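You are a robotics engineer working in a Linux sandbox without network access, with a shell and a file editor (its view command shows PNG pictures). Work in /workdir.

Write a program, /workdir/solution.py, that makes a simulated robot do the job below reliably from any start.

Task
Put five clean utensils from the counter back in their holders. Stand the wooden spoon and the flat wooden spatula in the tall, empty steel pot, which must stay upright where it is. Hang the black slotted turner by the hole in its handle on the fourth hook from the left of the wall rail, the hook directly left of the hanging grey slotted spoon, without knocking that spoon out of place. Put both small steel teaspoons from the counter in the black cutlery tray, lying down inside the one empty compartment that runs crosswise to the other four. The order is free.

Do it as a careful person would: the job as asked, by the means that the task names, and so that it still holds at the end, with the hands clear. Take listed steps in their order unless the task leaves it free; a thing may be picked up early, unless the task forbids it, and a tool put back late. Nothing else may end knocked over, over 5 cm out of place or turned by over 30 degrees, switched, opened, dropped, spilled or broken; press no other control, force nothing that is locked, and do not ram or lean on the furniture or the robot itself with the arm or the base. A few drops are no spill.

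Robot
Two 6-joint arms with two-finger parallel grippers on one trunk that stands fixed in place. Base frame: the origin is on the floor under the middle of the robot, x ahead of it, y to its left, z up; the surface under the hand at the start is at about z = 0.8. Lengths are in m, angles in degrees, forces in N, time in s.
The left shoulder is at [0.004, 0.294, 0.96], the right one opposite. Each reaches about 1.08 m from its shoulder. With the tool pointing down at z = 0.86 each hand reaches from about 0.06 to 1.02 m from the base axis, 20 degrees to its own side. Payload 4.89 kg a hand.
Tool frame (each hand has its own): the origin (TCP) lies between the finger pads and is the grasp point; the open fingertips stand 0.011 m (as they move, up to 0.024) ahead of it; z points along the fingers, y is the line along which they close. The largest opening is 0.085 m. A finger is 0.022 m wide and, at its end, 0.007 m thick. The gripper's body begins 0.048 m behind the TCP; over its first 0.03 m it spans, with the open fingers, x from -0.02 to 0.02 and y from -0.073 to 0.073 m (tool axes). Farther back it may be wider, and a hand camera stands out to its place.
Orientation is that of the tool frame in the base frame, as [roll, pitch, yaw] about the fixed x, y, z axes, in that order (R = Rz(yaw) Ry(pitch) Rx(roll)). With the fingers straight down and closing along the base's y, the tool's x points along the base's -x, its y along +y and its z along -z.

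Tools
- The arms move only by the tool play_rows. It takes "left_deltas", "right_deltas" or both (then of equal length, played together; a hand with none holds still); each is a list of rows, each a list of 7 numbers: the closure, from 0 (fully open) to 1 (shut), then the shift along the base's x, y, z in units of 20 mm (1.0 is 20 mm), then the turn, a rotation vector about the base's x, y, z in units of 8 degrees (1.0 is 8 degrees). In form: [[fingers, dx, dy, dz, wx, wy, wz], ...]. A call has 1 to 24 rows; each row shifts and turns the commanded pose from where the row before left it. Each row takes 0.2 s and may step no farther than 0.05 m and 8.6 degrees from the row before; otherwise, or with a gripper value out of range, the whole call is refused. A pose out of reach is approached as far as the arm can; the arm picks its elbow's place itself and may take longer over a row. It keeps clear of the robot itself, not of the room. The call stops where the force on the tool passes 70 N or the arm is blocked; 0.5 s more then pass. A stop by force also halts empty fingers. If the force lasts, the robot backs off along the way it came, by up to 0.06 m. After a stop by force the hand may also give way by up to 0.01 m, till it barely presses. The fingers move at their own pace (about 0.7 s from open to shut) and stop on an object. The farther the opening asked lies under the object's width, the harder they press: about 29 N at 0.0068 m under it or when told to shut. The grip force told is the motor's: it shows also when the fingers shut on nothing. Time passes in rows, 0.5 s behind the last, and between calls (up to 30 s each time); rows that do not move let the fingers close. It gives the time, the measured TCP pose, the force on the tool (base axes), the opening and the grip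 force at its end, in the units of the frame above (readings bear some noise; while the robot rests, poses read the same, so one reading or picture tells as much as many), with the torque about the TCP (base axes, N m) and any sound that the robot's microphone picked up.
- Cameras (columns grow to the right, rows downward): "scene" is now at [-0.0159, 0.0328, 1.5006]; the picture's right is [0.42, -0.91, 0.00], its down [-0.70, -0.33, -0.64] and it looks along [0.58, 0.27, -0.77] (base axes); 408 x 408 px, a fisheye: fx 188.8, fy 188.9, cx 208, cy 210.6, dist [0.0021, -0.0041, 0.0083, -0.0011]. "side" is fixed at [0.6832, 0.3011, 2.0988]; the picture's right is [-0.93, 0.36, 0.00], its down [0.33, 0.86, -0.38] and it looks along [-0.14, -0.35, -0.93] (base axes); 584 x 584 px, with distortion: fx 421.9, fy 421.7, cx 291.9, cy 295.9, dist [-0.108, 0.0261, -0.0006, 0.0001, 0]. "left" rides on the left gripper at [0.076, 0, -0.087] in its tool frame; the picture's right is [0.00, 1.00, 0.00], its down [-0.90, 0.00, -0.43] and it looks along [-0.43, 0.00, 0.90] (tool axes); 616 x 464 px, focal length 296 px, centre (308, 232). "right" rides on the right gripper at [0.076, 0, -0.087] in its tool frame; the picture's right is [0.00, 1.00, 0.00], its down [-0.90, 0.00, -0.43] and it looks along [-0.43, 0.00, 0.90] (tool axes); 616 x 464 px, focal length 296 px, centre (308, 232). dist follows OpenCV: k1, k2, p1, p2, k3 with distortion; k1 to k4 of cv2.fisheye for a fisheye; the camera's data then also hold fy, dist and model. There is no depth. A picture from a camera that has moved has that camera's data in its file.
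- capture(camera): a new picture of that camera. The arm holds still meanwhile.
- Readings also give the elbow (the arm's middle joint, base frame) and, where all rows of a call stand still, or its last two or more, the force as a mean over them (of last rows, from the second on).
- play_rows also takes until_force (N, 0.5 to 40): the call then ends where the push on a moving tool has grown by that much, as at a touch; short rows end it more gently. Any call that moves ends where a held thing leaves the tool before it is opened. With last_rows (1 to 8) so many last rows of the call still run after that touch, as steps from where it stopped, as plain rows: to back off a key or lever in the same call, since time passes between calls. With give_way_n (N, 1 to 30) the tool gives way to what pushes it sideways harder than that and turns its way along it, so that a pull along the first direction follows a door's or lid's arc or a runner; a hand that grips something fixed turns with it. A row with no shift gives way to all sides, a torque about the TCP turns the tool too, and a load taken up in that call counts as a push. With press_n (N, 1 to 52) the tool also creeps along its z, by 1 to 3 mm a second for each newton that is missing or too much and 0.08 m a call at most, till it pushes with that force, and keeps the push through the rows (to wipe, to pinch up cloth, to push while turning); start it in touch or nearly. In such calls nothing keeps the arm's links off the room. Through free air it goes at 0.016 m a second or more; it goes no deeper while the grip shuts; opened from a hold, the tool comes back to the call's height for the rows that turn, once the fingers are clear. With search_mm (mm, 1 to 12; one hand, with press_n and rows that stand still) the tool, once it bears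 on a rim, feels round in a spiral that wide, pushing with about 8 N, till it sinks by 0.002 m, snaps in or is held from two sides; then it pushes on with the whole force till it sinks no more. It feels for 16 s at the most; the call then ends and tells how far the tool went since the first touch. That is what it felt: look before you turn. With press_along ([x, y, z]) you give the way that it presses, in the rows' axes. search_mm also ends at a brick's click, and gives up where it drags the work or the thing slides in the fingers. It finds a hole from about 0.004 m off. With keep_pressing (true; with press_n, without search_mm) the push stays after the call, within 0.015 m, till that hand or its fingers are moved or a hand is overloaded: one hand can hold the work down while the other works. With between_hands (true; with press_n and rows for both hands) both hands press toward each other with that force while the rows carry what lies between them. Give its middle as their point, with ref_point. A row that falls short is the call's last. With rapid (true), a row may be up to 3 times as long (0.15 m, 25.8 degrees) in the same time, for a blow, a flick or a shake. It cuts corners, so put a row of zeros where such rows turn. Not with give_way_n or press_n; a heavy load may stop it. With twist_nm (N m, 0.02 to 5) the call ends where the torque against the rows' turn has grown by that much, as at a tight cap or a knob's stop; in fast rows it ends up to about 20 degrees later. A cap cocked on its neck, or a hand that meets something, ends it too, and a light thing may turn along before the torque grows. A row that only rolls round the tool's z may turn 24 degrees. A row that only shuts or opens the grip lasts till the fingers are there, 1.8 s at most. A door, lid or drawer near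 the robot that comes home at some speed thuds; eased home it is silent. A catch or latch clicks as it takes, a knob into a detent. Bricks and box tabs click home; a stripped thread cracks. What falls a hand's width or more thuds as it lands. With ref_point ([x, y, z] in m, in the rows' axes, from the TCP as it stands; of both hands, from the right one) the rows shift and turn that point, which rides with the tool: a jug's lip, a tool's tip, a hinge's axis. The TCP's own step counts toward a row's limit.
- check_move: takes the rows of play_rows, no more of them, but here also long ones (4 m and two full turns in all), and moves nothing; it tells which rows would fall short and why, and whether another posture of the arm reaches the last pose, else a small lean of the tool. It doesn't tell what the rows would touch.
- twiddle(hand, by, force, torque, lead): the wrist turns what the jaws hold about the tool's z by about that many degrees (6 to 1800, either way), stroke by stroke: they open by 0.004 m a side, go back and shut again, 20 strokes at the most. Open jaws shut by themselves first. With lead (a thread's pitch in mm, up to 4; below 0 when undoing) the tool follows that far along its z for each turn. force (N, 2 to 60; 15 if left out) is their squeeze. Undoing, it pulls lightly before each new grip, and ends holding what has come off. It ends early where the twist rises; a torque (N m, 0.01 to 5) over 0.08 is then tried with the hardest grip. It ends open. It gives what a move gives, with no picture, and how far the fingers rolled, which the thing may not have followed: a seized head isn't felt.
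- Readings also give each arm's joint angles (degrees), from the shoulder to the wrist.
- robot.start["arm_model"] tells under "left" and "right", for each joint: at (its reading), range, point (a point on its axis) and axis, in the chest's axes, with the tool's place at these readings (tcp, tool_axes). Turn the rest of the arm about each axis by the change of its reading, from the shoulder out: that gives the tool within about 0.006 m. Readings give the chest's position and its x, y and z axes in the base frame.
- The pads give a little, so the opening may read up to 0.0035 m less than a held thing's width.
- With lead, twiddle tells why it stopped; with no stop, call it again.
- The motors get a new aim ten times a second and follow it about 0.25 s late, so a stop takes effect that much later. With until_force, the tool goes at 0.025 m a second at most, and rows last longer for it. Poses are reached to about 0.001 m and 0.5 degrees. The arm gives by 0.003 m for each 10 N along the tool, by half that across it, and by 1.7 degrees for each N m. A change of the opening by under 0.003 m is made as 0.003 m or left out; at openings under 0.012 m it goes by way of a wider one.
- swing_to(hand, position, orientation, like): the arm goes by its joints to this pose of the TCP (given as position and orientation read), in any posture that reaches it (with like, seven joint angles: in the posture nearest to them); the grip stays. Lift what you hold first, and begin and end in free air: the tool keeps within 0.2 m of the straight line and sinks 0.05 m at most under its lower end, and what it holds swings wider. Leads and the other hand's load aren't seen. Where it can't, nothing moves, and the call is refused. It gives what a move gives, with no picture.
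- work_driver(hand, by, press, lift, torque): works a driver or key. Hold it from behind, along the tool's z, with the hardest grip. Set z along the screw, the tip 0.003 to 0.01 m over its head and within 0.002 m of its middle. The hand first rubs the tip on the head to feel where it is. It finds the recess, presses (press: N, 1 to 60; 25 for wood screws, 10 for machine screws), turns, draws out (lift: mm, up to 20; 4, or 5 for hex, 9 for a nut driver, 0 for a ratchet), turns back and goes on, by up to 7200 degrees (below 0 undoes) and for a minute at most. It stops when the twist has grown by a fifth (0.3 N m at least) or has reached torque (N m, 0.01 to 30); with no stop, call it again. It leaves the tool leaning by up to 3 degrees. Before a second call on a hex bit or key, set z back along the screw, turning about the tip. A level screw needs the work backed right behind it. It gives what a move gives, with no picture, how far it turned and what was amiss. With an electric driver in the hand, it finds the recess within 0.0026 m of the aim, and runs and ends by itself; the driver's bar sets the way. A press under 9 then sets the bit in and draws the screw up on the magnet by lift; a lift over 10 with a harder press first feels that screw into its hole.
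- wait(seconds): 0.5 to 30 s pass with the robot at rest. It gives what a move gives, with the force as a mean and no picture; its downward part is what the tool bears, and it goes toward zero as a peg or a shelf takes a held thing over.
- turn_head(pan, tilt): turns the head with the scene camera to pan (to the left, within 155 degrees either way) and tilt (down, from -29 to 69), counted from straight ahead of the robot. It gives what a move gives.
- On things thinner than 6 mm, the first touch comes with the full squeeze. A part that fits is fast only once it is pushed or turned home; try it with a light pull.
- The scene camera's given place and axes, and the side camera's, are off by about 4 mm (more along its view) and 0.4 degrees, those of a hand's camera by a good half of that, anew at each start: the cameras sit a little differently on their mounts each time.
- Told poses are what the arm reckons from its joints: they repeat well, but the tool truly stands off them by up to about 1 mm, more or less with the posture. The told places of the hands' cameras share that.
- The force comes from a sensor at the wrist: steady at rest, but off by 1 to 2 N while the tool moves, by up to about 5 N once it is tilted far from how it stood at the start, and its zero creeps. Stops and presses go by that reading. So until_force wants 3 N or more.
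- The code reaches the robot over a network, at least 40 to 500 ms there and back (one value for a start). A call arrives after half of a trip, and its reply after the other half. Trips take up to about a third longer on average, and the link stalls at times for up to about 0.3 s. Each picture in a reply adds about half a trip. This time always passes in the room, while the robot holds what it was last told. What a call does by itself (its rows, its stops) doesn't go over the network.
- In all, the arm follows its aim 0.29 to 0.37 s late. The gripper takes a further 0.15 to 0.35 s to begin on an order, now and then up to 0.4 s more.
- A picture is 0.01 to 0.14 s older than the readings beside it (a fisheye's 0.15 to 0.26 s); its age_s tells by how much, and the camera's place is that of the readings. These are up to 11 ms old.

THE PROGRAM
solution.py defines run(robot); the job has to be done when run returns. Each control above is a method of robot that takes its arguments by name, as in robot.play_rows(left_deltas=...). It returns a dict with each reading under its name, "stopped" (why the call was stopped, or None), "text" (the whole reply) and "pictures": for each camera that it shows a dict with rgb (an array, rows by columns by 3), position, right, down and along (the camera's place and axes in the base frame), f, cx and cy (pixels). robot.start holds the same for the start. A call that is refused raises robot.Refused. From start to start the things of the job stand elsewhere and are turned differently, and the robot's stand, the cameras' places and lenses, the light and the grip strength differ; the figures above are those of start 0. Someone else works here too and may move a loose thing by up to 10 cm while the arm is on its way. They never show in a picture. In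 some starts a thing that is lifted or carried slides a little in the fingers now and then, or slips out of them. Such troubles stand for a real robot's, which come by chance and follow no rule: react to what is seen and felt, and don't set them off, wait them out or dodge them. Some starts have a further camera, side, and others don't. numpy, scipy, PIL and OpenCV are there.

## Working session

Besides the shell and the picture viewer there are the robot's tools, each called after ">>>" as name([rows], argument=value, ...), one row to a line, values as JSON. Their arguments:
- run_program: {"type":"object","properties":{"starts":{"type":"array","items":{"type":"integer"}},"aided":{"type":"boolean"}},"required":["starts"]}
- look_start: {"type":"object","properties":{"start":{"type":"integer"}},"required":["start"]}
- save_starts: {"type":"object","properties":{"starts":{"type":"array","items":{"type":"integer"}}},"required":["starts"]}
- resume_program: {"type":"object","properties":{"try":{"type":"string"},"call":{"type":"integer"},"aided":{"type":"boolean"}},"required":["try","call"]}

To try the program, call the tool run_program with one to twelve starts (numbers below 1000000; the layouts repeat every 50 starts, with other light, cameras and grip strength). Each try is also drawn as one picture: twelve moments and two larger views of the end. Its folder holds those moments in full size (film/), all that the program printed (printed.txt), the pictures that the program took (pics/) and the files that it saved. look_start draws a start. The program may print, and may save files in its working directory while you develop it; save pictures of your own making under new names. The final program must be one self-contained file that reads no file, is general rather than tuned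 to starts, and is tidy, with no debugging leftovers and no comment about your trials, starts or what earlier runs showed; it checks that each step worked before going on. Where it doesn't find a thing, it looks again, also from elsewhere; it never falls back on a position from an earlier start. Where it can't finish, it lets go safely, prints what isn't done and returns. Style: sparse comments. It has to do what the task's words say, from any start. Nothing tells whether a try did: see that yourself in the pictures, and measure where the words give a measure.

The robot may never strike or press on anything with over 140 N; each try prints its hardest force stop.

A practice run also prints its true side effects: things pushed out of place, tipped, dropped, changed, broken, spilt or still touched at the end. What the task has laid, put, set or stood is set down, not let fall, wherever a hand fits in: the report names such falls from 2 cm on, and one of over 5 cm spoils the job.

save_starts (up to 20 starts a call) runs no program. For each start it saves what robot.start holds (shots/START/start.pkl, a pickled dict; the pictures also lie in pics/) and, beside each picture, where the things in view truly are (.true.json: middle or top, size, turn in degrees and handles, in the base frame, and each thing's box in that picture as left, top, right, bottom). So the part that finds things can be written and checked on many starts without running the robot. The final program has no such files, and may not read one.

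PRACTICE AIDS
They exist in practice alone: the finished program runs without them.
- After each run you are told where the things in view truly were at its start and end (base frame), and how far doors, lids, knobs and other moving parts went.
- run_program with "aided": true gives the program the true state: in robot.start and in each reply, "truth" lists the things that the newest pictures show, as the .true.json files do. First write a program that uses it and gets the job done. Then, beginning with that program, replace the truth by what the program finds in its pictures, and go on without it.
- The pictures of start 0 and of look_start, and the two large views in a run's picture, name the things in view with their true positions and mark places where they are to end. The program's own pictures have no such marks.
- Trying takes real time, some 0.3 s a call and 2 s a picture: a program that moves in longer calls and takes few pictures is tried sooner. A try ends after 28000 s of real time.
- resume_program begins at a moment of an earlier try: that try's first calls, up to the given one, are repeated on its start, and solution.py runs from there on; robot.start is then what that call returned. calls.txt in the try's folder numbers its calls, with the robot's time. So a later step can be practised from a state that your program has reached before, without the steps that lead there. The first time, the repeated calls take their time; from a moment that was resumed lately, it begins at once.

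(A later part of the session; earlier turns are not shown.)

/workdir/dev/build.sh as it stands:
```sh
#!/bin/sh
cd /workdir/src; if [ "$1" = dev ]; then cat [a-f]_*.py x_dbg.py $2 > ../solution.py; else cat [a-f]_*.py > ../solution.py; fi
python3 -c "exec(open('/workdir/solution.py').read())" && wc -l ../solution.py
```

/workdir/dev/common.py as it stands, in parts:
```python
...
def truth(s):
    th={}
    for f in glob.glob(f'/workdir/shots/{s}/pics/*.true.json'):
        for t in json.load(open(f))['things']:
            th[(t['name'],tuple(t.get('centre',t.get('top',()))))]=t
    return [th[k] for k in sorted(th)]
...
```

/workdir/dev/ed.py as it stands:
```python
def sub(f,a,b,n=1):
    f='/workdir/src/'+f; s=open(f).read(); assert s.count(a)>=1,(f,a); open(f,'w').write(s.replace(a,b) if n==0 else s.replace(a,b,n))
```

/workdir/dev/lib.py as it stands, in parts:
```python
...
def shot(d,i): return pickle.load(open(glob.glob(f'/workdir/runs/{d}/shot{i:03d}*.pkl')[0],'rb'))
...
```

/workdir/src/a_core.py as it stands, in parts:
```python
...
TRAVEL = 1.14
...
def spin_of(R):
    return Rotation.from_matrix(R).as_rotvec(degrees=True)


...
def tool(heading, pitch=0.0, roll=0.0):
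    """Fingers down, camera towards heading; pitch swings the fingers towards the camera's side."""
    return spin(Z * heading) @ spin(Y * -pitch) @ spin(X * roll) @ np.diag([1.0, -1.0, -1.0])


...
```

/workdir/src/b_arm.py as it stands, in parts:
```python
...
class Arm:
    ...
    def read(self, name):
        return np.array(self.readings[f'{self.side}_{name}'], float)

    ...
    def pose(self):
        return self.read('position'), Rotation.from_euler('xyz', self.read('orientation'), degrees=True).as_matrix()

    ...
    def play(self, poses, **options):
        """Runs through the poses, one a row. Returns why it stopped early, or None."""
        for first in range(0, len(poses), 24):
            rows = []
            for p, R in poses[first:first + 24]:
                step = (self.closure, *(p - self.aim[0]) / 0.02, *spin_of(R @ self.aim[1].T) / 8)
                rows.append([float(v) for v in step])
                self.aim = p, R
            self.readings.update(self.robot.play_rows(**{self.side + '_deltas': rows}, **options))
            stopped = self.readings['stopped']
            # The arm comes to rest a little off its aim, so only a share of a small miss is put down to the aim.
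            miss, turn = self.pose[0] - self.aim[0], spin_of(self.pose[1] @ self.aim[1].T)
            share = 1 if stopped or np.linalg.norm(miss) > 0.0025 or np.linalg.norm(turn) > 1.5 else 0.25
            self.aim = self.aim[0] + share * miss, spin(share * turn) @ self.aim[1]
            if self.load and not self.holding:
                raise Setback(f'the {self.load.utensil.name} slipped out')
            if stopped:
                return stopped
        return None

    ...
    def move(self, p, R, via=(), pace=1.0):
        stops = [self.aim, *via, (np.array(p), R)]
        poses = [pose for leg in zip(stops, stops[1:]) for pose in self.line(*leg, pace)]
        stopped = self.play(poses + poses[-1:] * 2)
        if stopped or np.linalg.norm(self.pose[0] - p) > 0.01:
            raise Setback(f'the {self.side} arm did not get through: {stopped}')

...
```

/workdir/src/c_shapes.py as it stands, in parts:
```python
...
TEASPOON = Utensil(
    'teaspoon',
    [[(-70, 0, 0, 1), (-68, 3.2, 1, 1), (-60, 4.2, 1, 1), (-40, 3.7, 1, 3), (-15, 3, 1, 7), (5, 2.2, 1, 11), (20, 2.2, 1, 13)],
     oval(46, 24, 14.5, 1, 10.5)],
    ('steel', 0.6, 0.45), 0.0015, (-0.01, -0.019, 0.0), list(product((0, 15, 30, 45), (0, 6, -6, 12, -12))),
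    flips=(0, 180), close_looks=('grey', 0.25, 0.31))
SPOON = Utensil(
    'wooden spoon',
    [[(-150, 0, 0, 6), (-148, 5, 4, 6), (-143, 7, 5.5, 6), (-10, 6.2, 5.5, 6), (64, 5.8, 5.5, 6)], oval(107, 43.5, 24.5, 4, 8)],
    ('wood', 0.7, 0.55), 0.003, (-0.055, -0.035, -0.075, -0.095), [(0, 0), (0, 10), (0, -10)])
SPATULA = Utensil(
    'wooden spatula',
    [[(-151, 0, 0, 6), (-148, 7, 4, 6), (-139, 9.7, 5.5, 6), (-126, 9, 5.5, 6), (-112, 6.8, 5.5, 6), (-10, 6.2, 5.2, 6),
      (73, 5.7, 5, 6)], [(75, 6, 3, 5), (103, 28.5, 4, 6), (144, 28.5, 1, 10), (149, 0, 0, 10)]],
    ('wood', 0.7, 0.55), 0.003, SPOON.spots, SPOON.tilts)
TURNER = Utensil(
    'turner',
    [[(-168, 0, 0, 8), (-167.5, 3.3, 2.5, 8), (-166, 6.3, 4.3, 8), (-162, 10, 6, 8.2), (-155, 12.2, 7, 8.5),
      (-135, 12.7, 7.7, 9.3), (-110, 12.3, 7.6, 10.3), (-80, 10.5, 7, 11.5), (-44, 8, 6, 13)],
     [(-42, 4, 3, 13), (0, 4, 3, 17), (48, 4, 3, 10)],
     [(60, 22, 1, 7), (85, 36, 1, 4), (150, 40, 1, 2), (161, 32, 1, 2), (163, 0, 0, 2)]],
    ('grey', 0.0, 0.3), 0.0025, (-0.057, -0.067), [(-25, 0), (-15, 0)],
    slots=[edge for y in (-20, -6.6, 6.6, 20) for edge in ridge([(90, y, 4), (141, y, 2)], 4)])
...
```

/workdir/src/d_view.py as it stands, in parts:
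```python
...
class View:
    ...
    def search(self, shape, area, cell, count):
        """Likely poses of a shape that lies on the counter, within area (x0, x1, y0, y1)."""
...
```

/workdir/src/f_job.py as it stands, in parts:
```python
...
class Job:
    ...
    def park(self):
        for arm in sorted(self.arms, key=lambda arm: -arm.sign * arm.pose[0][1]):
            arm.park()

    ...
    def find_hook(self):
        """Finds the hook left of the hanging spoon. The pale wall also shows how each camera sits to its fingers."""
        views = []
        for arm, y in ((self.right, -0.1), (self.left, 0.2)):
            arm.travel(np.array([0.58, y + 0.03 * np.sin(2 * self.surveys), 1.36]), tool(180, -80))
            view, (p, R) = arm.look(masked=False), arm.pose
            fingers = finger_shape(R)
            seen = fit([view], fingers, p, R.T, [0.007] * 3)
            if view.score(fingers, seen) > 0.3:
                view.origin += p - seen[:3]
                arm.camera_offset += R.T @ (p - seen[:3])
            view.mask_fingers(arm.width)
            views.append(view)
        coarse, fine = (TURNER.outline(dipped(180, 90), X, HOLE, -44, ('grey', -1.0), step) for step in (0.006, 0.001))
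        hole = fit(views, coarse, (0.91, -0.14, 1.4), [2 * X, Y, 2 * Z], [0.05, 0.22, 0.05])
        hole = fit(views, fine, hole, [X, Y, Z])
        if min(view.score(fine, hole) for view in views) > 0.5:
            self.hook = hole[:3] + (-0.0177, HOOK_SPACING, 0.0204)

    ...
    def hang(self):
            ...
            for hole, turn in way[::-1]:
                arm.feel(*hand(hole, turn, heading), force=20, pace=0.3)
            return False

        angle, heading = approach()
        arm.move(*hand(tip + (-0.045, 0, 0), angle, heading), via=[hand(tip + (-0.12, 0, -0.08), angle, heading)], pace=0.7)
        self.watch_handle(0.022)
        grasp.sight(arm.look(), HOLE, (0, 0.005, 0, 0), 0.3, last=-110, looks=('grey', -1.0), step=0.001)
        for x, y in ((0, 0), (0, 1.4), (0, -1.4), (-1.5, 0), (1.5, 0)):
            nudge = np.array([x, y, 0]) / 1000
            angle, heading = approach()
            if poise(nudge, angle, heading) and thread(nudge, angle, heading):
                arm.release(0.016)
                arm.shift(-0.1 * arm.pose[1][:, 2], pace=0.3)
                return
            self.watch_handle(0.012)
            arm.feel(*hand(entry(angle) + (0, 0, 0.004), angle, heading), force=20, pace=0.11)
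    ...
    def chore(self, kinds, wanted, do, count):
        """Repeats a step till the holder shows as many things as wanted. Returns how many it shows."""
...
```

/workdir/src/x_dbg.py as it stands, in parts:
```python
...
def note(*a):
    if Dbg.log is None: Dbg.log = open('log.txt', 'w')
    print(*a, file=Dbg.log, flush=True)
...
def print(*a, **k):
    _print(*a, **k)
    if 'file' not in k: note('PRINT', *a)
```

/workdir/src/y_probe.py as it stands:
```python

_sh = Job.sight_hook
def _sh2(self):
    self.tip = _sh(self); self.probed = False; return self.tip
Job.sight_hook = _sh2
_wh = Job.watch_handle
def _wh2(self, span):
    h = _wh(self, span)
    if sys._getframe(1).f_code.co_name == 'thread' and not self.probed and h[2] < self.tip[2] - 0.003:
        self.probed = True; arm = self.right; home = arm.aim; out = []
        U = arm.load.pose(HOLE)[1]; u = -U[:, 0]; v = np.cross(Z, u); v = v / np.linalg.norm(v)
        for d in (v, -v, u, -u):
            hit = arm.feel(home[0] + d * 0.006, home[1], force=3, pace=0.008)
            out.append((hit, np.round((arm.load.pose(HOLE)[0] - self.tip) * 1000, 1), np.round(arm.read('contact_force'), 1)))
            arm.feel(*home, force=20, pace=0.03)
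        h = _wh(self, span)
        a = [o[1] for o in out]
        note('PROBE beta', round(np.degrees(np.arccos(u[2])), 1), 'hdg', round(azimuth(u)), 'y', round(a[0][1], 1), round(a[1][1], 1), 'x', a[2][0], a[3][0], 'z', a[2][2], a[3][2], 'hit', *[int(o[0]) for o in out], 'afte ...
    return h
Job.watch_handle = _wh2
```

>>> run_program(starts=[14,38,7,8,11,20])

```text
start 14: the program ran to its end; ended at 971 s after 402 calls; force stops 0; side effects: none; picture: runs/015_start14/film.png
truly, at the start (base frame, m): wooden spoon middle [0.32, 0.17, 0.808], turned -90.0 degrees; oil pot top [0.522, 0.239, 0.804], turned -5.0 degrees; wooden spatula middle [0.229, 0.264, 0.806], turned -96.0 degrees; turner middle [0.54, 0.04, 0.81], turned 180.0 degrees; fourth utensil rail hook top [0.887, -0.007, 1.405], turned -90.0 degrees; teaspoon middle [0.5, 0.13, 0.807], turned 180.0 degrees; cutlery tray top [0.39, -0.042, 0.804], turned 0.0 degrees; teaspoon middle [0.599, -0.125, 0.807], turned -68.0 degrees; slotted spoon middle [0.888, -0.1, 1.247], turned 173.0 degrees
truly, at the end (base frame, m): wooden spoon middle [0.32, 0.17, 0.808], turned -90.0 degrees; oil pot top [0.522, 0.239, 0.804], turned -5.0 degrees; wooden spatula middle [0.229, 0.264, 0.806], turned -96.0 degrees; turner middle [0.523, 0.043, 0.81], turned 179.0 degrees; fourth utensil rail hook top [0.887, -0.007, 1.405], turned -90.0 degrees; teaspoon middle [0.425, -0.044, 0.811], turned 5.0 degrees; cutlery tray top [0.39, -0.042, 0.804], turned 0.0 degrees; teaspoon middle [0.354, -0.041, 0.811], turned -175.0 degrees; slotted spoon middle [0.888, -0.1, 1.247], turned 173.0 degrees; right burner knob middle [0.511, 0.607, 0.858], turned to -0.0 degrees (shut 0.0, open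 170.0); pan support middle [0.632, 0.561, 0.912], turned -94.0 degrees; middle burner knob middle [0.517, 0.77, 0.858], turned to -0.0 degrees (shut 0.0, open 170.0); fried thigh middle [0.616, 0.789, 0.938], turned -90.0 degrees; fried drumstick middle [0.565, 0.838, 0.936], turned -90.0 degrees; mesh colander middle [0.609, 0.848, 0.945], turned -90.0 degrees; fried drumstick middle [0.631, 0.847, 0.938], turned -90.0 degrees
truly, parts that move: right burner knob turns from 0 (shut) to 170 (open) degrees: -0 at the start, -0 to -0 on the way, -0 at the end; middle burner knob turns from 0 (shut) to 170 (open) degrees: -0 at the start, -0 to -0 on the way, -0 at the end; kitchen scale tare button slides from 0 (shut) to 2 (open) mm: -0 at the start, -0 to -0 on the way, -0 at the end; socket switch turns from -7 (shut) to 7 (open) degrees: -7 at the start, -7 to -7 on the way, -7 at the end; top right unit drawer slides from 0 (shut) to 595 (open) mm: 0 at the start, 0 to 0 on the way, 0 at the end; second socket switch turns from -7 (shut) to 7 (open) degrees: 7 at the start, 7 to 7 on the way, 7 at the end
Setback: the hook is out of reach with this grip
Setback: the hook is out of reach with this grip
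Setback: the hook is out of reach with this grip
Setback: the hook is out of reach with this grip
Setback: the hook is out of reach with this grip
Setback: the hook is out of reach with this grip
Not done: the turner on its hook
Done: both teaspoons in the tray
Setback: row 1 steps farther than a row can; nothing moved
Setback: row 1 steps farther than a row can; nothing moved
Not done: the wooden spoon and spatula in the pot

start 38: the program ran to its end; ended at 383 s after 176 calls; force stops 0; side effects: none; picture: runs/015_start38/film.png
truly, at the start (base frame, m): wooden spoon middle [0.37, 0.07, 0.808], turned -90.0 degrees; oil pot top [0.549, 0.121, 0.804], turned -1.0 degrees; wooden spatula middle [0.29, 0.07, 0.806], turned -90.0 degrees; turner middle [0.59, -0.06, 0.81], turned -180.0 degrees; fourth utensil rail hook top [0.937, -0.107, 1.405], turned -90.0 degrees; teaspoon middle [0.55, 0.03, 0.807], turned -180.0 degrees; cutlery tray top [0.44, -0.142, 0.804], turned 0.0 degrees; teaspoon middle [0.684, -0.28, 0.807], turned 92.0 degrees; slotted spoon middle [0.938, -0.2, 1.247], turned 173.0 degrees
truly, at the end (base frame, m): wooden spoon middle [0.583, 0.136, 0.933], turned -161.0 degrees; oil pot top [0.548, 0.121, 0.804], turned 0.0 degrees; wooden spatula middle [0.583, 0.156, 0.914], turned -139.0 degrees; turner middle [0.938, -0.107, 1.246], turned -8.0 degrees; fourth utensil rail hook top [0.937, -0.107, 1.405], turned -90.0 degrees; teaspoon middle [0.481, -0.143, 0.811], turned -173.0 degrees; cutlery tray top [0.44, -0.142, 0.804], turned 0.0 degrees; teaspoon middle [0.402, -0.138, 0.811], turned -171.0 degrees; slotted spoon middle [0.938, -0.2, 1.247], turned 173.0 degrees; right burner knob middle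 [0.561, 0.507, 0.858], turned to -0.0 degrees (shut 0.0, open 170.0); middle burner knob middle [0.567, 0.67, 0.858], turned to -0.0 degrees (shut 0.0, open 170.0); fried drumstick middle [0.615, 0.738, 0.936], turned -90.0 degrees; fried thigh middle [0.665, 0.689, 0.938], turned -90.0 degrees; sponge middle [0.538, -0.495, 0.816]; mesh colander middle [0.659, 0.748, 0.945], turned -90.0 degrees; pan support middle [0.682, 0.461, 0.912], turned -94.0 degrees
truly, parts that move: right burner knob turns from 0 (shut) to 170 (open) degrees: -0 at the start, -0 to -0 on the way, -0 at the end; middle burner knob turns from 0 (shut) to 170 (open) degrees: -0 at the start, -0 to -0 on the way, -0 at the end; top right unit drawer slides from 0 (shut) to 595 (open) mm: 0 at the start, 0 to 0 on the way, 0 at the end; socket switch turns from -7 (shut) to 7 (open) degrees: -7 at the start, -7 to -7 on the way, -7 at the end; second socket switch turns from -7 (shut) to 7 (open) degrees: 7 at the start, 7 to 7 on the way, 7 at the end; kitchen scale tare button slides from 0 (shut) to 2 (open) mm: -0 at the start, -0 to -0 on the way, -0 at the end
Done: the turner on its hook
Done: both teaspoons in the tray
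Done: the wooden spoon and spatula in the pot

start 7: the program ran to its end; ended at 785 s after 373 calls; force stops 0; side effects: none; picture: runs/015_start7/film.png
truly, at the start (base frame, m): wooden spoon middle [0.32, 0.17, 0.808], turned -90.0 degrees; oil pot top [0.497, 0.317, 0.804], turned 12.0 degrees; wooden spatula middle [0.24, 0.17, 0.806], turned -90.0 degrees; turner middle [0.54, 0.04, 0.81], turned -180.0 degrees; fourth utensil rail hook top [0.887, -0.007, 1.405], turned -90.0 degrees; teaspoon middle [0.653, 0.208, 0.807], turned -102.0 degrees; cutlery tray top [0.39, -0.042, 0.804], turned 0.0 degrees; teaspoon middle [0.59, -0.117, 0.807], turned 78.0 degrees; slotted spoon middle [0.888, -0.1, 1.247], turned 173.0 degrees; soup spoon middle [0.505, -0.243, 0.813], turned -96.0 degrees; spoon middle [0.436, -0.243, 0.813], turned -96.0 degrees; sponge middle [0.488, -0.395, 0.816]; soup spoon middle [0.479, -0.183, 0.813], turned 84.0 degrees; cutlery tray middle [0.39, -0.18, 0.825], turned 0.0 degrees; spoon middle [0.412, -0.183, 0.813], turned 84.0 degrees
truly, at the end (base frame, m): wooden spoon middle [0.32, 0.17, 0.808], turned -90.0 degrees; oil pot top [0.497, 0.317, 0.804], turned 12.0 degrees; wooden spatula middle [0.24, 0.17, 0.806], turned -90.0 degrees; turner middle [0.888, -0.007, 1.246], turned 14.0 degrees; fourth utensil rail hook top [0.887, -0.007, 1.405], turned -90.0 degrees; teaspoon middle [0.429, -0.042, 0.811], turned -176.0 degrees; cutlery tray top [0.39, -0.042, 0.804], turned 0.0 degrees; teaspoon middle [0.35, -0.037, 0.811], turned -169.0 degrees; slotted spoon middle [0.888, -0.1, 1.247], turned 173.0 degrees; right burner knob middle [0.511, 0.607, 0.858], turned to -0.0 degrees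 (shut 0.0, open 170.0); pan support middle [0.632, 0.561, 0.912], turned -94.0 degrees; middle burner knob middle [0.517, 0.77, 0.858], turned to -0.0 degrees (shut 0.0, open 170.0); fried thigh middle [0.615, 0.789, 0.938], turned -90.0 degrees; fried drumstick middle [0.565, 0.838, 0.936], turned -90.0 degrees; sponge middle [0.488, -0.395, 0.816]; onion sliver middle [0.673, 0.697, 0.896], turned 82.0 degrees
truly, parts that move: right burner knob turns from 0 (shut) to 170 (open) degrees: -0 at the start, -0 to -0 on the way, -0 at the end; middle burner knob turns from 0 (shut) to 170 (open) degrees: -0 at the start, -0 to -0 on the way, -0 at the end; kitchen scale tare button slides from 0 (shut) to 2 (open) mm: -0 at the start, -0 to -0 on the way, -0 at the end; second socket switch turns from -7 (shut) to 7 (open) degrees: 7 at the start, 7 to 7 on the way, 7 at the end; socket switch turns from -7 (shut) to 7 (open) degrees: -7 at the start, -7 to -7 on the way, -7 at the end; top right unit drawer slides from 0 (shut) to 595 (open) mm: 0 at the start, 0 to 0 on the way, 0 at the end
Setback: the hook is out of reach with this grip
Done: the turner on its hook
Done: both teaspoons in the tray
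Setback: the right arm did not get through: None
Setback: the right arm did not get through: None
Setback: the right arm did not get through: None
Setback: the right arm did not get through: None
Setback: the right arm did not get through: None
Setback: the right arm did not get through: None
Setback: the right arm did not get through: None
Not done: the wooden spoon and spatula in the pot

start 8: the program ran to its end; ended at 442 s after 174 calls; force stops 0; side effects: none; picture: runs/015_start8/film.png
truly, at the start (base frame, m): wooden spoon middle [0.32, 0.12, 0.808], turned -90.0 degrees; oil pot top [0.449, 0.234, 0.804], turned 105.0 degrees; wooden spatula middle [0.24, 0.12, 0.806], turned -90.0 degrees; turner middle [0.54, -0.01, 0.81], turned 180.0 degrees; fourth utensil rail hook top [0.887, -0.057, 1.405], turned -90.0 degrees; teaspoon middle [0.572, 0.087, 0.807], turned 23.0 degrees; cutlery tray top [0.39, -0.092, 0.804], turned 0.0 degrees; teaspoon middle [0.602, -0.218, 0.807], turned -110.0 degrees; slotted spoon middle [0.888, -0.15, 1.247], turned 173.0 degrees
truly, at the end (base frame, m): wooden spoon middle [0.481, 0.256, 0.932], turned -149.0 degrees; oil pot top [0.448, 0.233, 0.804], turned 106.0 degrees; wooden spatula middle [0.477, 0.274, 0.914], turned -128.0 degrees; turner middle [0.887, -0.057, 1.246], turned 3.0 degrees; fourth utensil rail hook top [0.887, -0.057, 1.405], turned -90.0 degrees; teaspoon middle [0.431, -0.094, 0.812], turned -173.0 degrees; cutlery tray top [0.39, -0.092, 0.804], turned 0.0 degrees; teaspoon middle [0.353, -0.091, 0.811], turned -175.0 degrees; slotted spoon middle [0.888, -0.15, 1.247], turned 173.0 degrees; right burner knob middle [0.511, 0.557, 0.858], turned to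 -0.0 degrees (shut 0.0, open 170.0); middle burner knob middle [0.517, 0.72, 0.858], turned to -0.0 degrees (shut 0.0, open 170.0); pan support middle [0.632, 0.511, 0.912], turned -94.0 degrees; fried thigh middle [0.616, 0.739, 0.938], turned -90.0 degrees; fried drumstick middle [0.565, 0.788, 0.936], turned -90.0 degrees; sponge middle [0.488, -0.445, 0.816]; mesh colander middle [0.609, 0.798, 0.945], turned -90.0 degrees
truly, parts that move: right burner knob turns from 0 (shut) to 170 (open) degrees: -0 at the start, -0 to -0 on the way, -0 at the end; middle burner knob turns from 0 (shut) to 170 (open) degrees: -0 at the start, -0 to -0 on the way, -0 at the end; socket switch turns from -7 (shut) to 7 (open) degrees: -7 at the start, -7 to -7 on the way, -7 at the end; second socket switch turns from -7 (shut) to 7 (open) degrees: 7 at the start, 7 to 7 on the way, 7 at the end; kitchen scale tare button slides from 0 (shut) to 2 (open) mm: -0 at the start, -0 to -0 on the way, -0 at the end; top right unit drawer slides from 0 (shut) to 595 (open) mm: 0 at the start, 0 to 0 on the way, 0 at the end
Done: the turner on its hook
Done: both teaspoons in the tray
Done: the wooden spoon and spatula in the pot

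start 11: the program ran to its end; ended at 377 s after 174 calls; force stops 0; side effects: none; picture: runs/015_start11/film.png
truly, at the start (base frame, m): wooden spoon middle [0.414, 0.209, 0.808], turned -102.0 degrees; oil pot top [0.559, 0.211, 0.804], turned -102.0 degrees; wooden spatula middle [0.29, 0.12, 0.806], turned -90.0 degrees; turner middle [0.59, -0.01, 0.81], turned -180.0 degrees; fourth utensil rail hook top [0.937, -0.057, 1.405], turned -90.0 degrees; teaspoon middle [0.686, 0.242, 0.807], turned 103.0 degrees; cutlery tray top [0.44, -0.092, 0.804], turned 0.0 degrees; teaspoon middle [0.676, -0.266, 0.807], turned 83.0 degrees; slotted spoon middle [0.938, -0.15, 1.247], turned 173.0 degrees
truly, at the end (base frame, m): wooden spoon middle [0.592, 0.228, 0.932], turned -158.0 degrees; oil pot top [0.558, 0.21, 0.804], turned -101.0 degrees; wooden spatula middle [0.591, 0.247, 0.914], turned -136.0 degrees; turner middle [0.938, -0.057, 1.246], turned -2.0 degrees; fourth utensil rail hook top [0.937, -0.057, 1.405], turned -90.0 degrees; teaspoon middle [0.48, -0.095, 0.812], turned -172.0 degrees; cutlery tray top [0.44, -0.092, 0.804], turned 0.0 degrees; teaspoon middle [0.402, -0.092, 0.811], turned -175.0 degrees; slotted spoon middle [0.938, -0.15, 1.247], turned 173.0 degrees; right burner knob middle [0.561, 0.557, 0.858], turned to -0.0 degrees (shut 0.0, open 170.0); middle burner knob middle [0.567, 0.72, 0.858], turned to -0.0 degrees (shut 0.0, open 170.0); pan support middle [0.682, 0.511, 0.912], turned -94.0 degrees; fried thigh middle [0.665, 0.739, 0.938], turned -90.0 degrees; sponge middle [0.538, -0.445, 0.816]; mesh colander middle [0.659, 0.798, 0.945], turned -90.0 degrees; onion sliver middle [0.723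, 0.647, 0.896], turned 82.0 degrees
truly, parts that move: right burner knob turns from 0 (shut) to 170 (open) degrees: -0 at the start, -0 to -0 on the way, -0 at the end; middle burner knob turns from 0 (shut) to 170 (open) degrees: -0 at the start, -0 to -0 on the way, -0 at the end; kitchen scale tare button slides from 0 (shut) to 2 (open) mm: -0 at the start, -0 to -0 on the way, -0 at the end; top right unit drawer slides from 0 (shut) to 595 (open) mm: 0 at the start, 0 to 0 on the way, 0 at the end; socket switch turns from -7 (shut) to 7 (open) degrees: -7 at the start, -7 to -7 on the way, -7 at the end; second socket switch turns from -7 (shut) to 7 (open) degrees: 7 at the start, 7 to 7 on the way, 7 at the end
Done: the turner on its hook
Done: both teaspoons in the tray
Done: the wooden spoon and spatula in the pot

start 20: the program ran to its end; ended at 410 s after 191 calls; force stops 0; side effects: none; picture: runs/015_start20/film.png
truly, at the start (base frame, m): wooden spoon middle [0.351, 0.215, 0.808], turned -83.0 degrees; oil pot top [0.569, 0.269, 0.804], turned -36.0 degrees; wooden spatula middle [0.243, 0.21, 0.806], turned 80.0 degrees; turner middle [0.54, -0.01, 0.81], turned 180.0 degrees; fourth utensil rail hook top [0.887, -0.057, 1.405], turned -90.0 degrees; teaspoon middle [0.548, 0.085, 0.807], turned -160.0 degrees; cutlery tray top [0.39, -0.092, 0.804], turned 0.0 degrees; teaspoon middle [0.656, -0.098, 0.807], turned -12.0 degrees; slotted spoon middle [0.888, -0.15, 1.247], turned 173.0 degrees
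truly, at the end (base frame, m): wooden spoon middle [0.509, 0.106, 0.808], turned -158.0 degrees; oil pot top [0.572, 0.27, 0.804], turned -34.0 degrees; wooden spatula middle [0.621, 0.259, 0.914], turned 174.0 degrees; turner middle [0.888, -0.057, 1.246], turned -15.0 degrees; fourth utensil rail hook top [0.887, -0.057, 1.405], turned -90.0 degrees; teaspoon middle [0.352, -0.092, 0.811], turned -176.0 degrees; cutlery tray top [0.39, -0.092, 0.804], turned 0.0 degrees; teaspoon middle [0.432, -0.094, 0.811], turned -170.0 degrees; slotted spoon middle [0.888, -0.15, 1.247], turned 173.0 degrees; steel pot for used oil middle [0.572, 0.27, 0.858], turned -34.0 degrees; right burner knob middle [0.511, 0.557, 0.858], turned to -0.0 degrees (shut 0.0, open 170.0); pan support middle [0.632, 0.511, 0.912], turned -94.0 degrees; mesh colander middle [0.609, 0.798, 0.945], turned -90.0 degrees; top right unit drawer middle [0.511, -0.09, 0.681], slid to 0.0 (shut 0.0, open 0.595); marinated drumstick middle [0.77, 0.184, 0.826], turned -89.0 degrees
truly, parts that move: right burner knob turns from 0 (shut) to 170 (open) degrees: -0 at the start, -0 to -0 on the way, -0 at the end; second socket switch turns from -7 (shut) to 7 (open) degrees: 7 at the start, 7 to 7 on the way, 7 at the end; kitchen scale tare button slides from 0 (shut) to 2 (open) mm: -0 at the start, -0 to -0 on the way, -0 at the end; top right unit drawer slides from 0 (shut) to 595 (open) mm: 0 at the start, 0 to 0 on the way, 0 at the end; socket switch turns from -7 (shut) to 7 (open) degrees: -7 at the start, -7 to -7 on the way, -7 at the end; middle burner knob turns from 0 (shut) to 170 (open) degrees: -0 at the start, -0 to -0 on the way, -0 at the end
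Done: the turner on its hook
Done: both teaspoons in the tray
Setback: the wooden spoon has shifted in the fingers
While putting back: row 1 steps farther than a row can; nothing moved
Setback: row 1 steps farther than a row can; nothing moved
While putting back: row 1 steps farther than a row can; nothing moved
Setback: the right arm did not get through: None
While putting back: -0.16588235294117637 is not a number from 0 to 1
Setback: -0.16588235294117637 is not a number from 0 to 1
Not done: the wooden spoon and spatula in the pot
```

```bash
cd /workdir; grep -h PROBE runs/015*/log.txt; c(){ sed 's/  */ /g' | cut -c1-${1:-150}; }; echo == 14; grep -n -E 'find 0.1(6|7)|plan turner|confirm|PRINT|sight |<hang|sight_hook' runs/015_start14/log.txt | head -14 | c; grep -B12 -m1 'PRINT Setback: row' runs/015_start14/log.txt | c 170; echo == 7;  grep -B8 -m1 'PRINT Setback: the hook' runs/015_start7/log.txt | c; grep -B8 -m1 'PRINT Setback: the right' runs/015_start7/log.txt | c 170
```

```text
PROBE beta 69.5 hdg 12 y 2.0 -2.3 x 4.1 1.0 z -4.9 -6.4 hit 1 1 1 1 after [ 0.3  0.6 -4.2]
PROBE beta 73.1 hdg 6 y 5.4 0.2 x 3.2 0.4 z -5.4 -6.6 hit 0 1 1 1 after [ 0.4 -0.9 -2.3]
PROBE beta 70.2 hdg 6 y 4.2 -2.6 x 3.1 -0.1 z -2.7 -3.0 hit 1 0 1 1 after [ 1.6 -0.5 -3.6]
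PROBE beta 70.8 hdg 12 y 3.7 -0.9 x 2.6 -0.7 z -4.1 -6.8 hit 1 1 1 1 after [ 0.1 -0.9 -4.1]
PROBE beta 73.2 hdg 6 y 2.8 -1.1 x 4.1 0.6 z -3.2 -6.7 hit 1 1 1 1 after [-0.1  1.  -4.7]
== 14
29:find 0.168 4.4 1.95@(0.541,0.036,180) 0.56@(0.529,-0.140,263) 0.53@(0.261,-0.187,282) 0.51@(0.413,-0.025,184) 0.50@(0.322,-0.350,87)
33:61 r move<sight_hook [ 0.7283 -0.0075 1.407 ] err [-0.8 -0.2 0.2] F [ 3.7 -1.5 0.6] w 0.0853 j7 16.7 
34:shot 8 sight_hook right
35:64 r move<sight_hook [ 0.5497 -0.1505 1.2006] err [-0.3 -0.5 0.6] F [2.1 0.4 0.6] w 0.0853 j7 16.7 
36:68 l move<sight_hook [0.8067 0.0975 1.4294] err [ 0.3 1. -0.2] F [ 0.2 1.2 -0.1] w 0.0853 j7 -28.0 
37:shot 9 sight_hook left
38: score sight_hook<hang 0.4 [ 0.8691 -0.0066 1.4218 0. ]
39: score sight_hook<hang 0.38 [ 0.8701 -0.0066 1.422 0. ]
40: score sight_hook<hang 0.4 [ 0.8701 -0.0066 1.422 0. ]
41:plan turner [ 0.5405 0.0365 0.8 180.3932] right (0, -0.057, (-25, 0)) 7.8
44: score confirm<take 0.68 [ 0.5366 0.0391 0.8 179.8972]
45:plan turner [ 0.5366 0.0391 0.8 179.8972] right (0, -0.057, (-25, 0)) 7.8
50: score confirm<take 0.51 [ 0.5366 0.0407 0.8 179.4887]
56:94 r move<hang [ 0.7223 -0.0289 1.4056] err [ 0.3 -0.3 -0.9] F [ 3.1 -0.7 -1.3] w 0.0195 j7 7.8 
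946 l move<lay [ 0.4284 -0.0434 0.9106] err [-0.2 -0.1 -0.1] F [ 1.4 -0.7 1.4] w 0.0065 j7 32.4 
951 l feel<lay [ 0.4283 -0.0437 0.8423] err [-0.3 -0.4 0.6] F [ 1.6 -0.2 2. ] w 0.0065 j7 32.4 
952 l move<lay [ 0.4282 -0.0438 0.8454] err [-0.1 -0.1 1.1] F [ 1.3 -0.3 1. ] w 0.0065 j7 32.5 
953 l grip<lay [ 0.4281 -0.0438 0.8454] err [-0.2 -0.1 0.8] F [ 1.1 -0.3 1.2] w 0.0148 j7 32.5 
956 l move<lay [ 0.4283 -0.044 0.9599] err [ 0.2 -0.2 -0.1] F [ 1. -0.8 0.9] w 0.0148 j7 32.5 
960 l move<count_laid [ 0.3864 -0.0436 0.9973] err [ 0.2 -0.2 0.3] F [ 1.1 -0.2 0.9] w 0.0848 j7 41.6 
shot 128 count_laid left
 covered 0.224
964 l move<park [0.3792 0.5793 1.1397] err [-0.8 -0.7 -0.3] F [ 0.7 -0.3 1.2] w 0.0853 j7 -48.7 
PRINT Done: both teaspoons in the tray
plan wooden spatula [ 0.2296 0.262 0.8 264.2058] right (0, -0.055, (0, 0)) 7.9
969 r move<take [0.2256 0.2236 1.1184] err [ 0. 1. 125.4] F [-0.5 -0.8 0. ] w 0.0853 j7 -19.9 
PRINT Setback: row 1 steps farther than a row can; nothing moved
== 7
shot 32 watch_handle left
 score sight<watch_handle 0.42 [ 0.8416 -0.0137 1.4088 5.8693]
 sight True [ 0.4 -0. 7.6] 5.9 hole [ 0.8659 -0.0089 1.4257]
135 r feel<thread [ 0.7659 -0.0269 1.3999] err [-0.8 -0.8 -2.2] F [0.5 0.3 0.4] w 0.0196 j7 8.1 
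shot 33 watch_handle left
 score sight<watch_handle 0.46 [ 0.842 -0.0133 1.4148 0.9992]
 sight True [-0.9 -0. -0.1] 1.0 hole [ 0.8672 -0.0082 1.4304]
137 r feel<hang [ 0.7636 -0.0285 1.3991] err [-3.5 -2.2 -8. ] F [1.3 0.4 0.3] w 0.0196 j7 8.2 
PRINT Setback: the hook is out of reach with this grip
416 l move<park [0.3804 0.58 1.14 ] err [0.4 0. 0. ] F [ 0.3 -0.5 -0.3] w 0.0848 j7 -48.4 
PRINT Done: both teaspoons in the tray
plan wooden spatula [ 0.2407 0.1705 0.8 270.0312] right (0, -0.055, (0, 0)) 7.9
421 r move<take [0.2403 0.1302 0.9927] err [-0.5 -0.7 -0.3] F [0.3 0.1 0.1] w 0.0853 j7 -31.7 
shot 69 take right
 score confirm<take 0.85 [ 0.2394 0.1697 0.8 269.9138]
plan wooden spatula [ 0.2394 0.1697 0.8 269.9138] right (0, -0.055, (0, 0)) 7.9
423 r move<take [0.2386 0.213 0.9754] err [ -0.9 -11.7 1.9] F [ 0.7 -0.4 0.4] w 0.0853 j7 -27.8 
PRINT Setback: the right arm did not get through: None
```

```bash
cd /workdir; c(){ sed 's/  */ /g; s/ w 0[.0-9]* j7.*//' | cut -c1-${1:-150}; }; echo == 14; grep -E 'feel<(poise|thread|hang)|   sight |PRINT' runs/015_start14/log.txt | head -40 | grep -v -E '^[0-9]+ r feel<(poise|hang)' | c; echo == 20; sed -n '/plan wooden spoon/,$p' runs/015_start20/log.txt | grep -v '^shot.*survey' | head -40 | c 130; tail -3 runs/015_start7/calls.txt
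```

```text
== 14
 sight True [-0.9 -0. 11.5] 13.4 hole [ 0.8196 -0.008 1.4388]
 sight True [0. 0.4 0. ] -0.0 hole [ 0.8197 -0.0083 1.4388]
PRINT Setback: the hook is out of reach with this grip
 sight True [-1. -0. 4.] 4.1 hole [ 0.8232 -0.0065 1.4283]
 sight True [-0. 0.2 0. ] -0.0 hole [ 0.8233 -0.0068 1.4283]
 sight True [-0.7 -0. 0.1] 0.6 hole [ 0.8455 -0.0063 1.4344]
 sight True [-0.1 0. 0.6] 0.0 hole [ 0.8676 -0.006 1.4333]
 sight True [ 0.5 -0. -0. ] 0.2 hole [ 0.8675 -0.0066 1.4297]
219 r feel<thread [ 0.7679 -0.0278 1.3993] err [0.3 0.5 0.6] F [ 4.4 -0.9 0.2]
 sight True [-0.9 0. 3.3] 3.6 hole [ 0.87 -0.0064 1.4216]
220 r feel<thread [ 0.7647 -0.0283 1.4107] err [ 0. 0. -2.1] F [ 3. -0.9 -0.6]
 sight True [ 0.7 -0. 0.5] 0.7 hole [ 0.8667 -0.0068 1.4286]
 sight True [-0.6 0. 0.9] 0.2 hole [ 0.8443 -0.0046 1.4322]
 sight True [-0.3 -0. -0.2] 0.5 hole [ 0.8666 -0.0043 1.4322]
 sight True [-0.1 0. 0.1] 0.5 hole [ 0.8674 -0.0048 1.429 ]
230 r feel<thread [ 0.7677 -0.0153 1.3905] err [-0.2 0.5 0.2] F [ 3. -1. -0.1]
 sight True [ 0.5 -0. 7.9] 7.2 hole [ 0.8646 -0.0051 1.4262]
231 r feel<thread [ 0.7661 -0.0158 1.397 ] err [-0.5 -0.2 -8. ] F [ 2.8 -0.8 -0.2]
 sight True [-0.7 0. 0. ] 0.7 hole [ 0.865 -0.0052 1.4286]
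PRINT Setback: the hook is out of reach with this grip
 sight True [-7.3 0. 15.4] 15.8 hole [ 0.8241 -0.0072 1.446 ]
 sight True [-0. 0.6 0. ] -0.0 hole [ 0.8243 -0.0078 1.446 ]
PRINT Setback: the hook is out of reach with this grip
 sight True [-0.8 -0. 10.4] 12.4 hole [ 0.8187 -0.0073 1.4383]
 sight True [ 0. 1.3 -0. ] 0.0 hole [ 0.8189 -0.0085 1.4383]
 sight True [-1.3 0. 1. ] -0.7 hole [ 0.8443 -0.0059 1.4335]
 sight True [-0.1 -0. 0.4] -0.2 hole [ 0.8663 -0.0066 1.4332]
 sight True [ 0.2 0. -0.1] 1.2 hole [ 0.8663 -0.0066 1.4288]
491 r feel<thread [ 0.77 -0.0254 1.3879] err [-0.1 0.1 0.5] F [ 3.4 -1.4 0.1]
== 20
plan wooden spoon [ 0.3533 0.2135 0.8 276.9272] right (0, -0.055, (0, 0)) 7.8
342 r move<take [0.3574 0.1745 0.9923] err [-0.6 0.1 -0.7] F [-0.7 0.2 0.4]
shot 46 take right
 score confirm<take 0.88 [ 0.353 0.2122 0.8 276.6541]
plan wooden spoon [ 0.353 0.2122 0.8 276.6541] right (0, -0.055, (0, 0)) 7.8
344 r move<take [0.3459 0.2676 0.9732] err [-0.7 0.8 -0.3] F [-0.4 -0.1 -0.4]
346 r grip<take [0.346 0.2675 0.9733] err [-0.4 0.5 -0.1] F [-0.5 0. -0.3]
351 r feel<take [0.3462 0.2673 0.8843] err [-0.4 0.5 0.8] F [0.1 0.2 0.4]
shot 47 take right
 score confirm<take 0.86 [ 0.3528 0.2121 0.8 276.6541]
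354 r feel<take [0.3464 0.2677 0.8322] err [-0.1 0.9 0.7] F [-0.6 0. 0.5]
356 r feel<take [0.3462 0.2673 0.8242] err [-0.3 0.5 5.7] F [-0.5 0.2 1.5]
357 r move<take [0.3462 0.2674 0.8263] err [0. 0.1 0.3] F [0.1 0. 0.6]
359 r grip<take [0.3462 0.2673 0.8262] err [ 0. -0. 0.1] F [0.1 0.2 0.4]
362 r move<take [0.3464 0.2674 0.9601] err [0.2 0.1 0.1] F [-0.2 0.1 -1.3]
370 r move<stand [0.6403 0.2242 1.1843] err [-1. 0.4 0.7] F [-3.2 -1.2 -2.4]
375 l move<stand [0.6688 0.3834 1.1532] err [ 0.8 -1.1 -0.4] F [-1.5 1.2 0.8]
shot 48 stand left
 score fixture<stand 0.64 [0.5704 0.2702 0.8 0. ]
 score sight<stand 0.36 [ 0.6554 0.2158 1.1721 -0.9954]
 sight False [0. 0. 0.] 0.0
PRINT Setback: the wooden spoon has shifted in the fingers
379 r move<recover [0.5192 0.2419 1.0984] err [172.7 -24.9 123.1] F [-1.2 -0.1 -1.1]
PRINT While putting back: row 1 steps farther than a row can; nothing moved
384 l move<park [0.3801 0.5797 1.1396] err [ 0.1 -0.3 -0.4] F [0.4 0.5 0.4]
386 r move<park [0.5508 0.236 1.1278] err [170.8 816. -12.2] F [-2.3 0.2 -0.8]
PRINT Setback: row 1 steps farther than a row can; nothing moved
387 r move<recover [0.5501 0.238 1.1274] err [ -0.7 2. -12.6] F [-2.9 -0.3 -1.2]
PRINT While putting back: row 1 steps farther than a row can; nothing moved
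392 r move<park [ 0.3795 -0.5773 1.1274] err [ -0.5 2.7 -12.6] F [-0.3 0.6 -0.2]
PRINT Setback: the right arm did not get through: None
400 r move<recover [0.3454 0.2659 0.9759] err [-1.1 -0.9 0.6] F [ 0.1 -0.3 -0.1]
410 r feel<recover [0.3463 0.266 0.8222] err [-0.2 -0.8 1.9] F [-0.3 0.1 0.2]
410 r grip<recover [0.3463 0.266 0.8222] err [-0.1 -0.6 1.4] F [-0.3 0.1 0.2]
PRINT While putting back: -0.16588235294117637 is not a number from 0 to 1
410 r move<recover [0.3463 0.266 0.8222] err [ 0. 0. -167.8] F [-0.3 0.1 0.2]
PRINT Setback: -0.16588235294117637 is not a number from 0 to 1
PRINT Not done: the wooden spoon and spatula in the pot
371 780.9 s play_rows
372 781.0 s capture
373 784.4 s play_rows
```

```bash
cd /workdir/dev; cat > t21.py <<'E'
from lib import *
for d in sorted(glob.glob('/workdir/runs/01[3-9]*')):
    run=os.path.basename(d); L=open(d+'/log.txt').read().split('\n'); out=[]
    for i,l in enumerate(L):
        if ' move<hang' in l and 'watch_handle' in L[i+1]:
            k=int(L[i+1].split()[1]); m=re.search(r'\[(.*?)\] (\S+)',L[i+3]); out.append(f"{np.round(np.array(m.group(1).split(),float)[[0,2]])}{m.group(2)}"); f=shot(run,k)['read']['right_gripper_force']
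    print(run,f,*out)
for s in range(40): print(s,*['(%.2f %.2f %d)'%(*t['centre'][:2],t['yaw']) for t in truth(s) if t['name'].startswith('wooden') and 'centre' in t and abs(t['yaw']+90)>25],end='; ')
E
python3 t21.py; cd ..; sed -n 50,57p runs/015_start14/log.txt | sed 's/  */ /g' | cut -c1-130;  sed -n 195,205p runs/015_start7/calls.txt | tr '\n' ';'
```

```text
013_start0 29.0 [ 6. -1.]0.9
014_start1 37.0 [0. 1.]-0.2
014_start2 41.9 [-2. -2.]0.4
014_start3 23.9 [11.  1.]6.0
014_start4 43.9 [-2. -2.]0.1
014_start5 30.0 [-3. -1.]0.0 [9. 1.]3.0
014_start6 22.1 [11.  0.]0.4
015_start11 21.0 [-3. -1.]0.2
015_start14 19.9 [-1. 12.]13.4 [-1.  4.]4.1 [-7. 15.]15.8 [-1. 10.]12.4 [-1. 13.]14.6 [-2.  3.]2.9
015_start20 22.7 [-2. -1.]0.6
015_start38 24.0 [-0. -3.]0.0
015_start7 27.0 [12. -0.]1.1 [-3. -1.]0.4
015_start8 34.2 [-2. -2.]0.2
0; 1; 2 (0.23 0.17 84); 3; 4; 5; 6; 7; 8; 9; 10; 11; 12 (0.29 0.27 91); 13; 14; 15; 16; 17; 18 (0.24 0.11 89); 19; 20 (0.24 0.21 80); 21 (0.23 0.12 91); 22 (0.28 0.27 90); 23; 24; 25; 26; 27 (0.29 0.17 94); 28 (0.23 0.10 95); 29; 30; 31; 32; 33; 34; 35; 36 (0.24 0.14 97); 37; 38; 39;  score confirm<take 0.51 [ 0.5366 0.0407 0.8 179.4887]
83 r feel<take [0.587 0.0396 0.834 ] err [-0.4 -0.6 0.4] F [2.1 0.1 0.7] w 0.0317 j7 32.9 
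85 r feel<take [0.5871 0.0395 0.8255] err [-0.3 -0.7 4.9] F [ 2. -0.1 1.3] w 0.0317 j7 32.9 stopped in row 7 (right hand): the for
86 r move<take [0.587 0.0397 0.8277] err [-0.1 0.2 0.4] F [1.4 0.2 0.4] w 0.0317 j7 32.9 
88 r grip<take [0.587 0.0397 0.8277] err [-0.1 0.1 0.3] F [ 1.3 -0.1 0.4] w 0.0195 j7 32.9 
90 r move<take [0.5868 0.0394 0.9602] err [-0.2 -0.3 0.2] F [ 1.2 0.5 -0.9] w 0.0195 j7 32.9 
94 r move<hang [ 0.7223 -0.0289 1.4056] err [ 0.3 -0.3 -0.9] F [ 3.1 -0.7 -1.3] w 0.0195 j7 7.8 
shot 12 watch_handle left
195 383.1 s play_rows;196 384.4 s play_rows;197 386.0 s play_rows;198 388.4 s play_rows;199 393.9 s play_rows;200 394.8 s play_rows;201 395.0 s capture;202 397.2 s play_rows;203 402.4 s play_rows;204 403.8 s play_rows;205 405.4 s play_rows;
```

View /workdir/runs/015_start14/film.png

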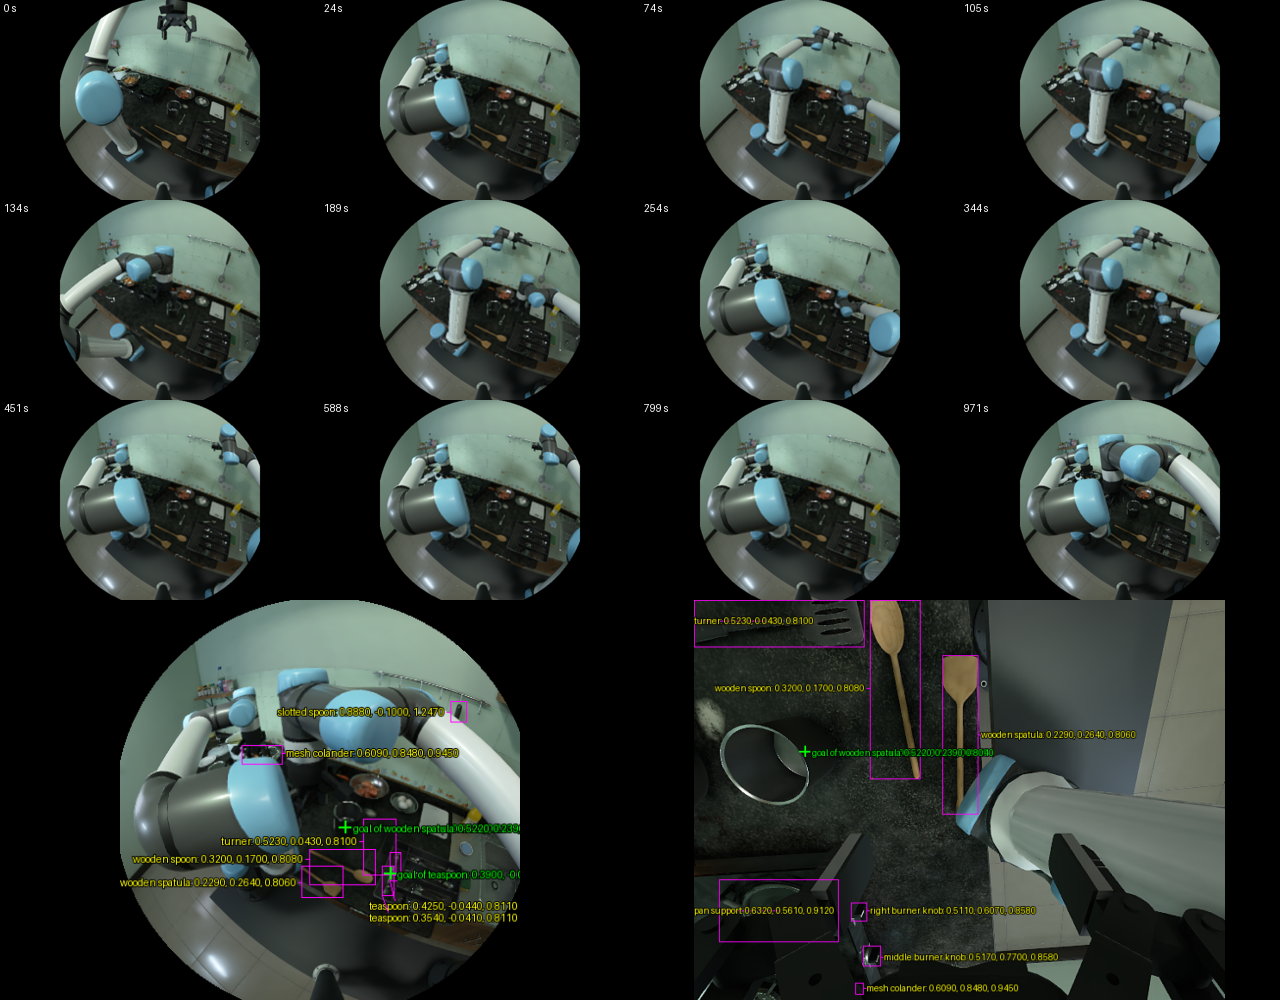

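```bash
cd /workdir; for r in 014_start3 014_start6 015_start7; do grep '   sight ' runs/$r/log.txt | head -5 | cut -c15-36 | tr '\n' '|'; echo; done; cd dev; python3 - <<'E'
from ed import sub
sub('c_shapes.py',"0.0025, (-0.057, -0.067), [(-25, 0), (-15, 0)],","0.0025, (-0.024, -0.014), [(-25, 0), (-15, 0)],")
sub('b_arm.py','''            stopped = self.readings['stopped']
            # The arm comes to rest a little off its aim, so only a share of a small miss is put down to the aim.
            miss, turn = self.pose[0] - self.aim[0], spin_of(self.pose[1] @ self.aim[1].T)
''','''            miss, turn = self.pose[0] - self.aim[0], spin_of(self.pose[1] @ self.aim[1].T)
            stopped = self.readings['stopped'] or (np.linalg.norm(miss) > 0.01 or np.linalg.norm(turn) > 4) and 'it fell short'
            # The arm comes to rest a little off its aim, so only a share of a small miss is put down to the aim.
''')
sub('b_arm.py',"if stopped or np.linalg.norm(self.pose[0] - p) > 0.01:","if stopped:")
sub('f_job.py',"            self.hook = hole[:3] + (-0.0177","            self.hook = hole[:3] + (-0.0177")
sub('f_job.py',"for x, y in ((0, 0), (0, 1.4), (0, -1.4), (-1.5, 0), (1.5, 0)):","for x, y in ((1.2, 0), (2.4, 0), (1.2, 1.4), (1.2, -1.4), (0, 0)):")
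E
cat > ../src/z_exp.py <<'E'

def run(robot):
    job = Job(robot)
    try: print('hung', job.chore([TURNER, TEASPOON, SPATULA, SPOON], 1, job.hang, job.count_hung))
    except job.troubles as t: print(t)
    if robot.start['right_gripper_force'] is None or abs(job.hook[1] + 0.007) > 0.02: return
    job.park(); first = True
    for arm in job.arms:
        for hd in (-90, 90):
            note('CM', arm.side, hd)
            for x in (0.22, 0.25, 0.3, 0.35):
                line = ''
                for y in (0.06, 0.12, 0.17, 0.22, 0.27, 0.32, 0.37):
                    way = [arm.aim, (np.array([x, y, TRAVEL]), tool(hd)), (np.array([x, y, 0.825]), tool(hd))]
                    poses = [arm.aim] + arm.line(way[0], way[1], 3) + arm.line(way[1], way[2], 2)
                    rows = [[0.0, *map(float, (b[0] - a[0]) / 0.02), *map(float, spin_of(b[1] @ a[1].T) / 8)] for a, b in zip(poses, poses[1:])]
                    r = robot.check_move(**{arm.side + '_deltas': rows})
                    note('CMT', arm.side, hd, x, y, {k: v for k, v in r.items() if k != 'pictures'})
E
./build.sh dev "y_probe.py z_exp.py"
```

```text
[11.  -0.   1.3] 6.0 h|[0.  0.6 0. ] -0.0 hol|[-14.   0.  -0.] 0.0 h|[0.2 0.  0. ] 0.2 hole|[0.1 0.  0.4] 0.3 hole|
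[11.2 -0.   0. ] 0.4 h|[-0.   1.3  0. ] -0.0 |[-13.9  -0.   -0.5] -0|[-0.2 -0.   0.2] -0.2 |[ 0.   0.  -0.2] 0.2 h|
[11.5 -0.  -0.2] 1.1 h|[-0.   1.7 -0. ] -0.0 |[-15.4  -0.   -0.7] -0|[-1.2  0.   0.1] 0.2 h|[-0.1  0.  -0.5] 0.1 h|
1059 ../solution.py
```

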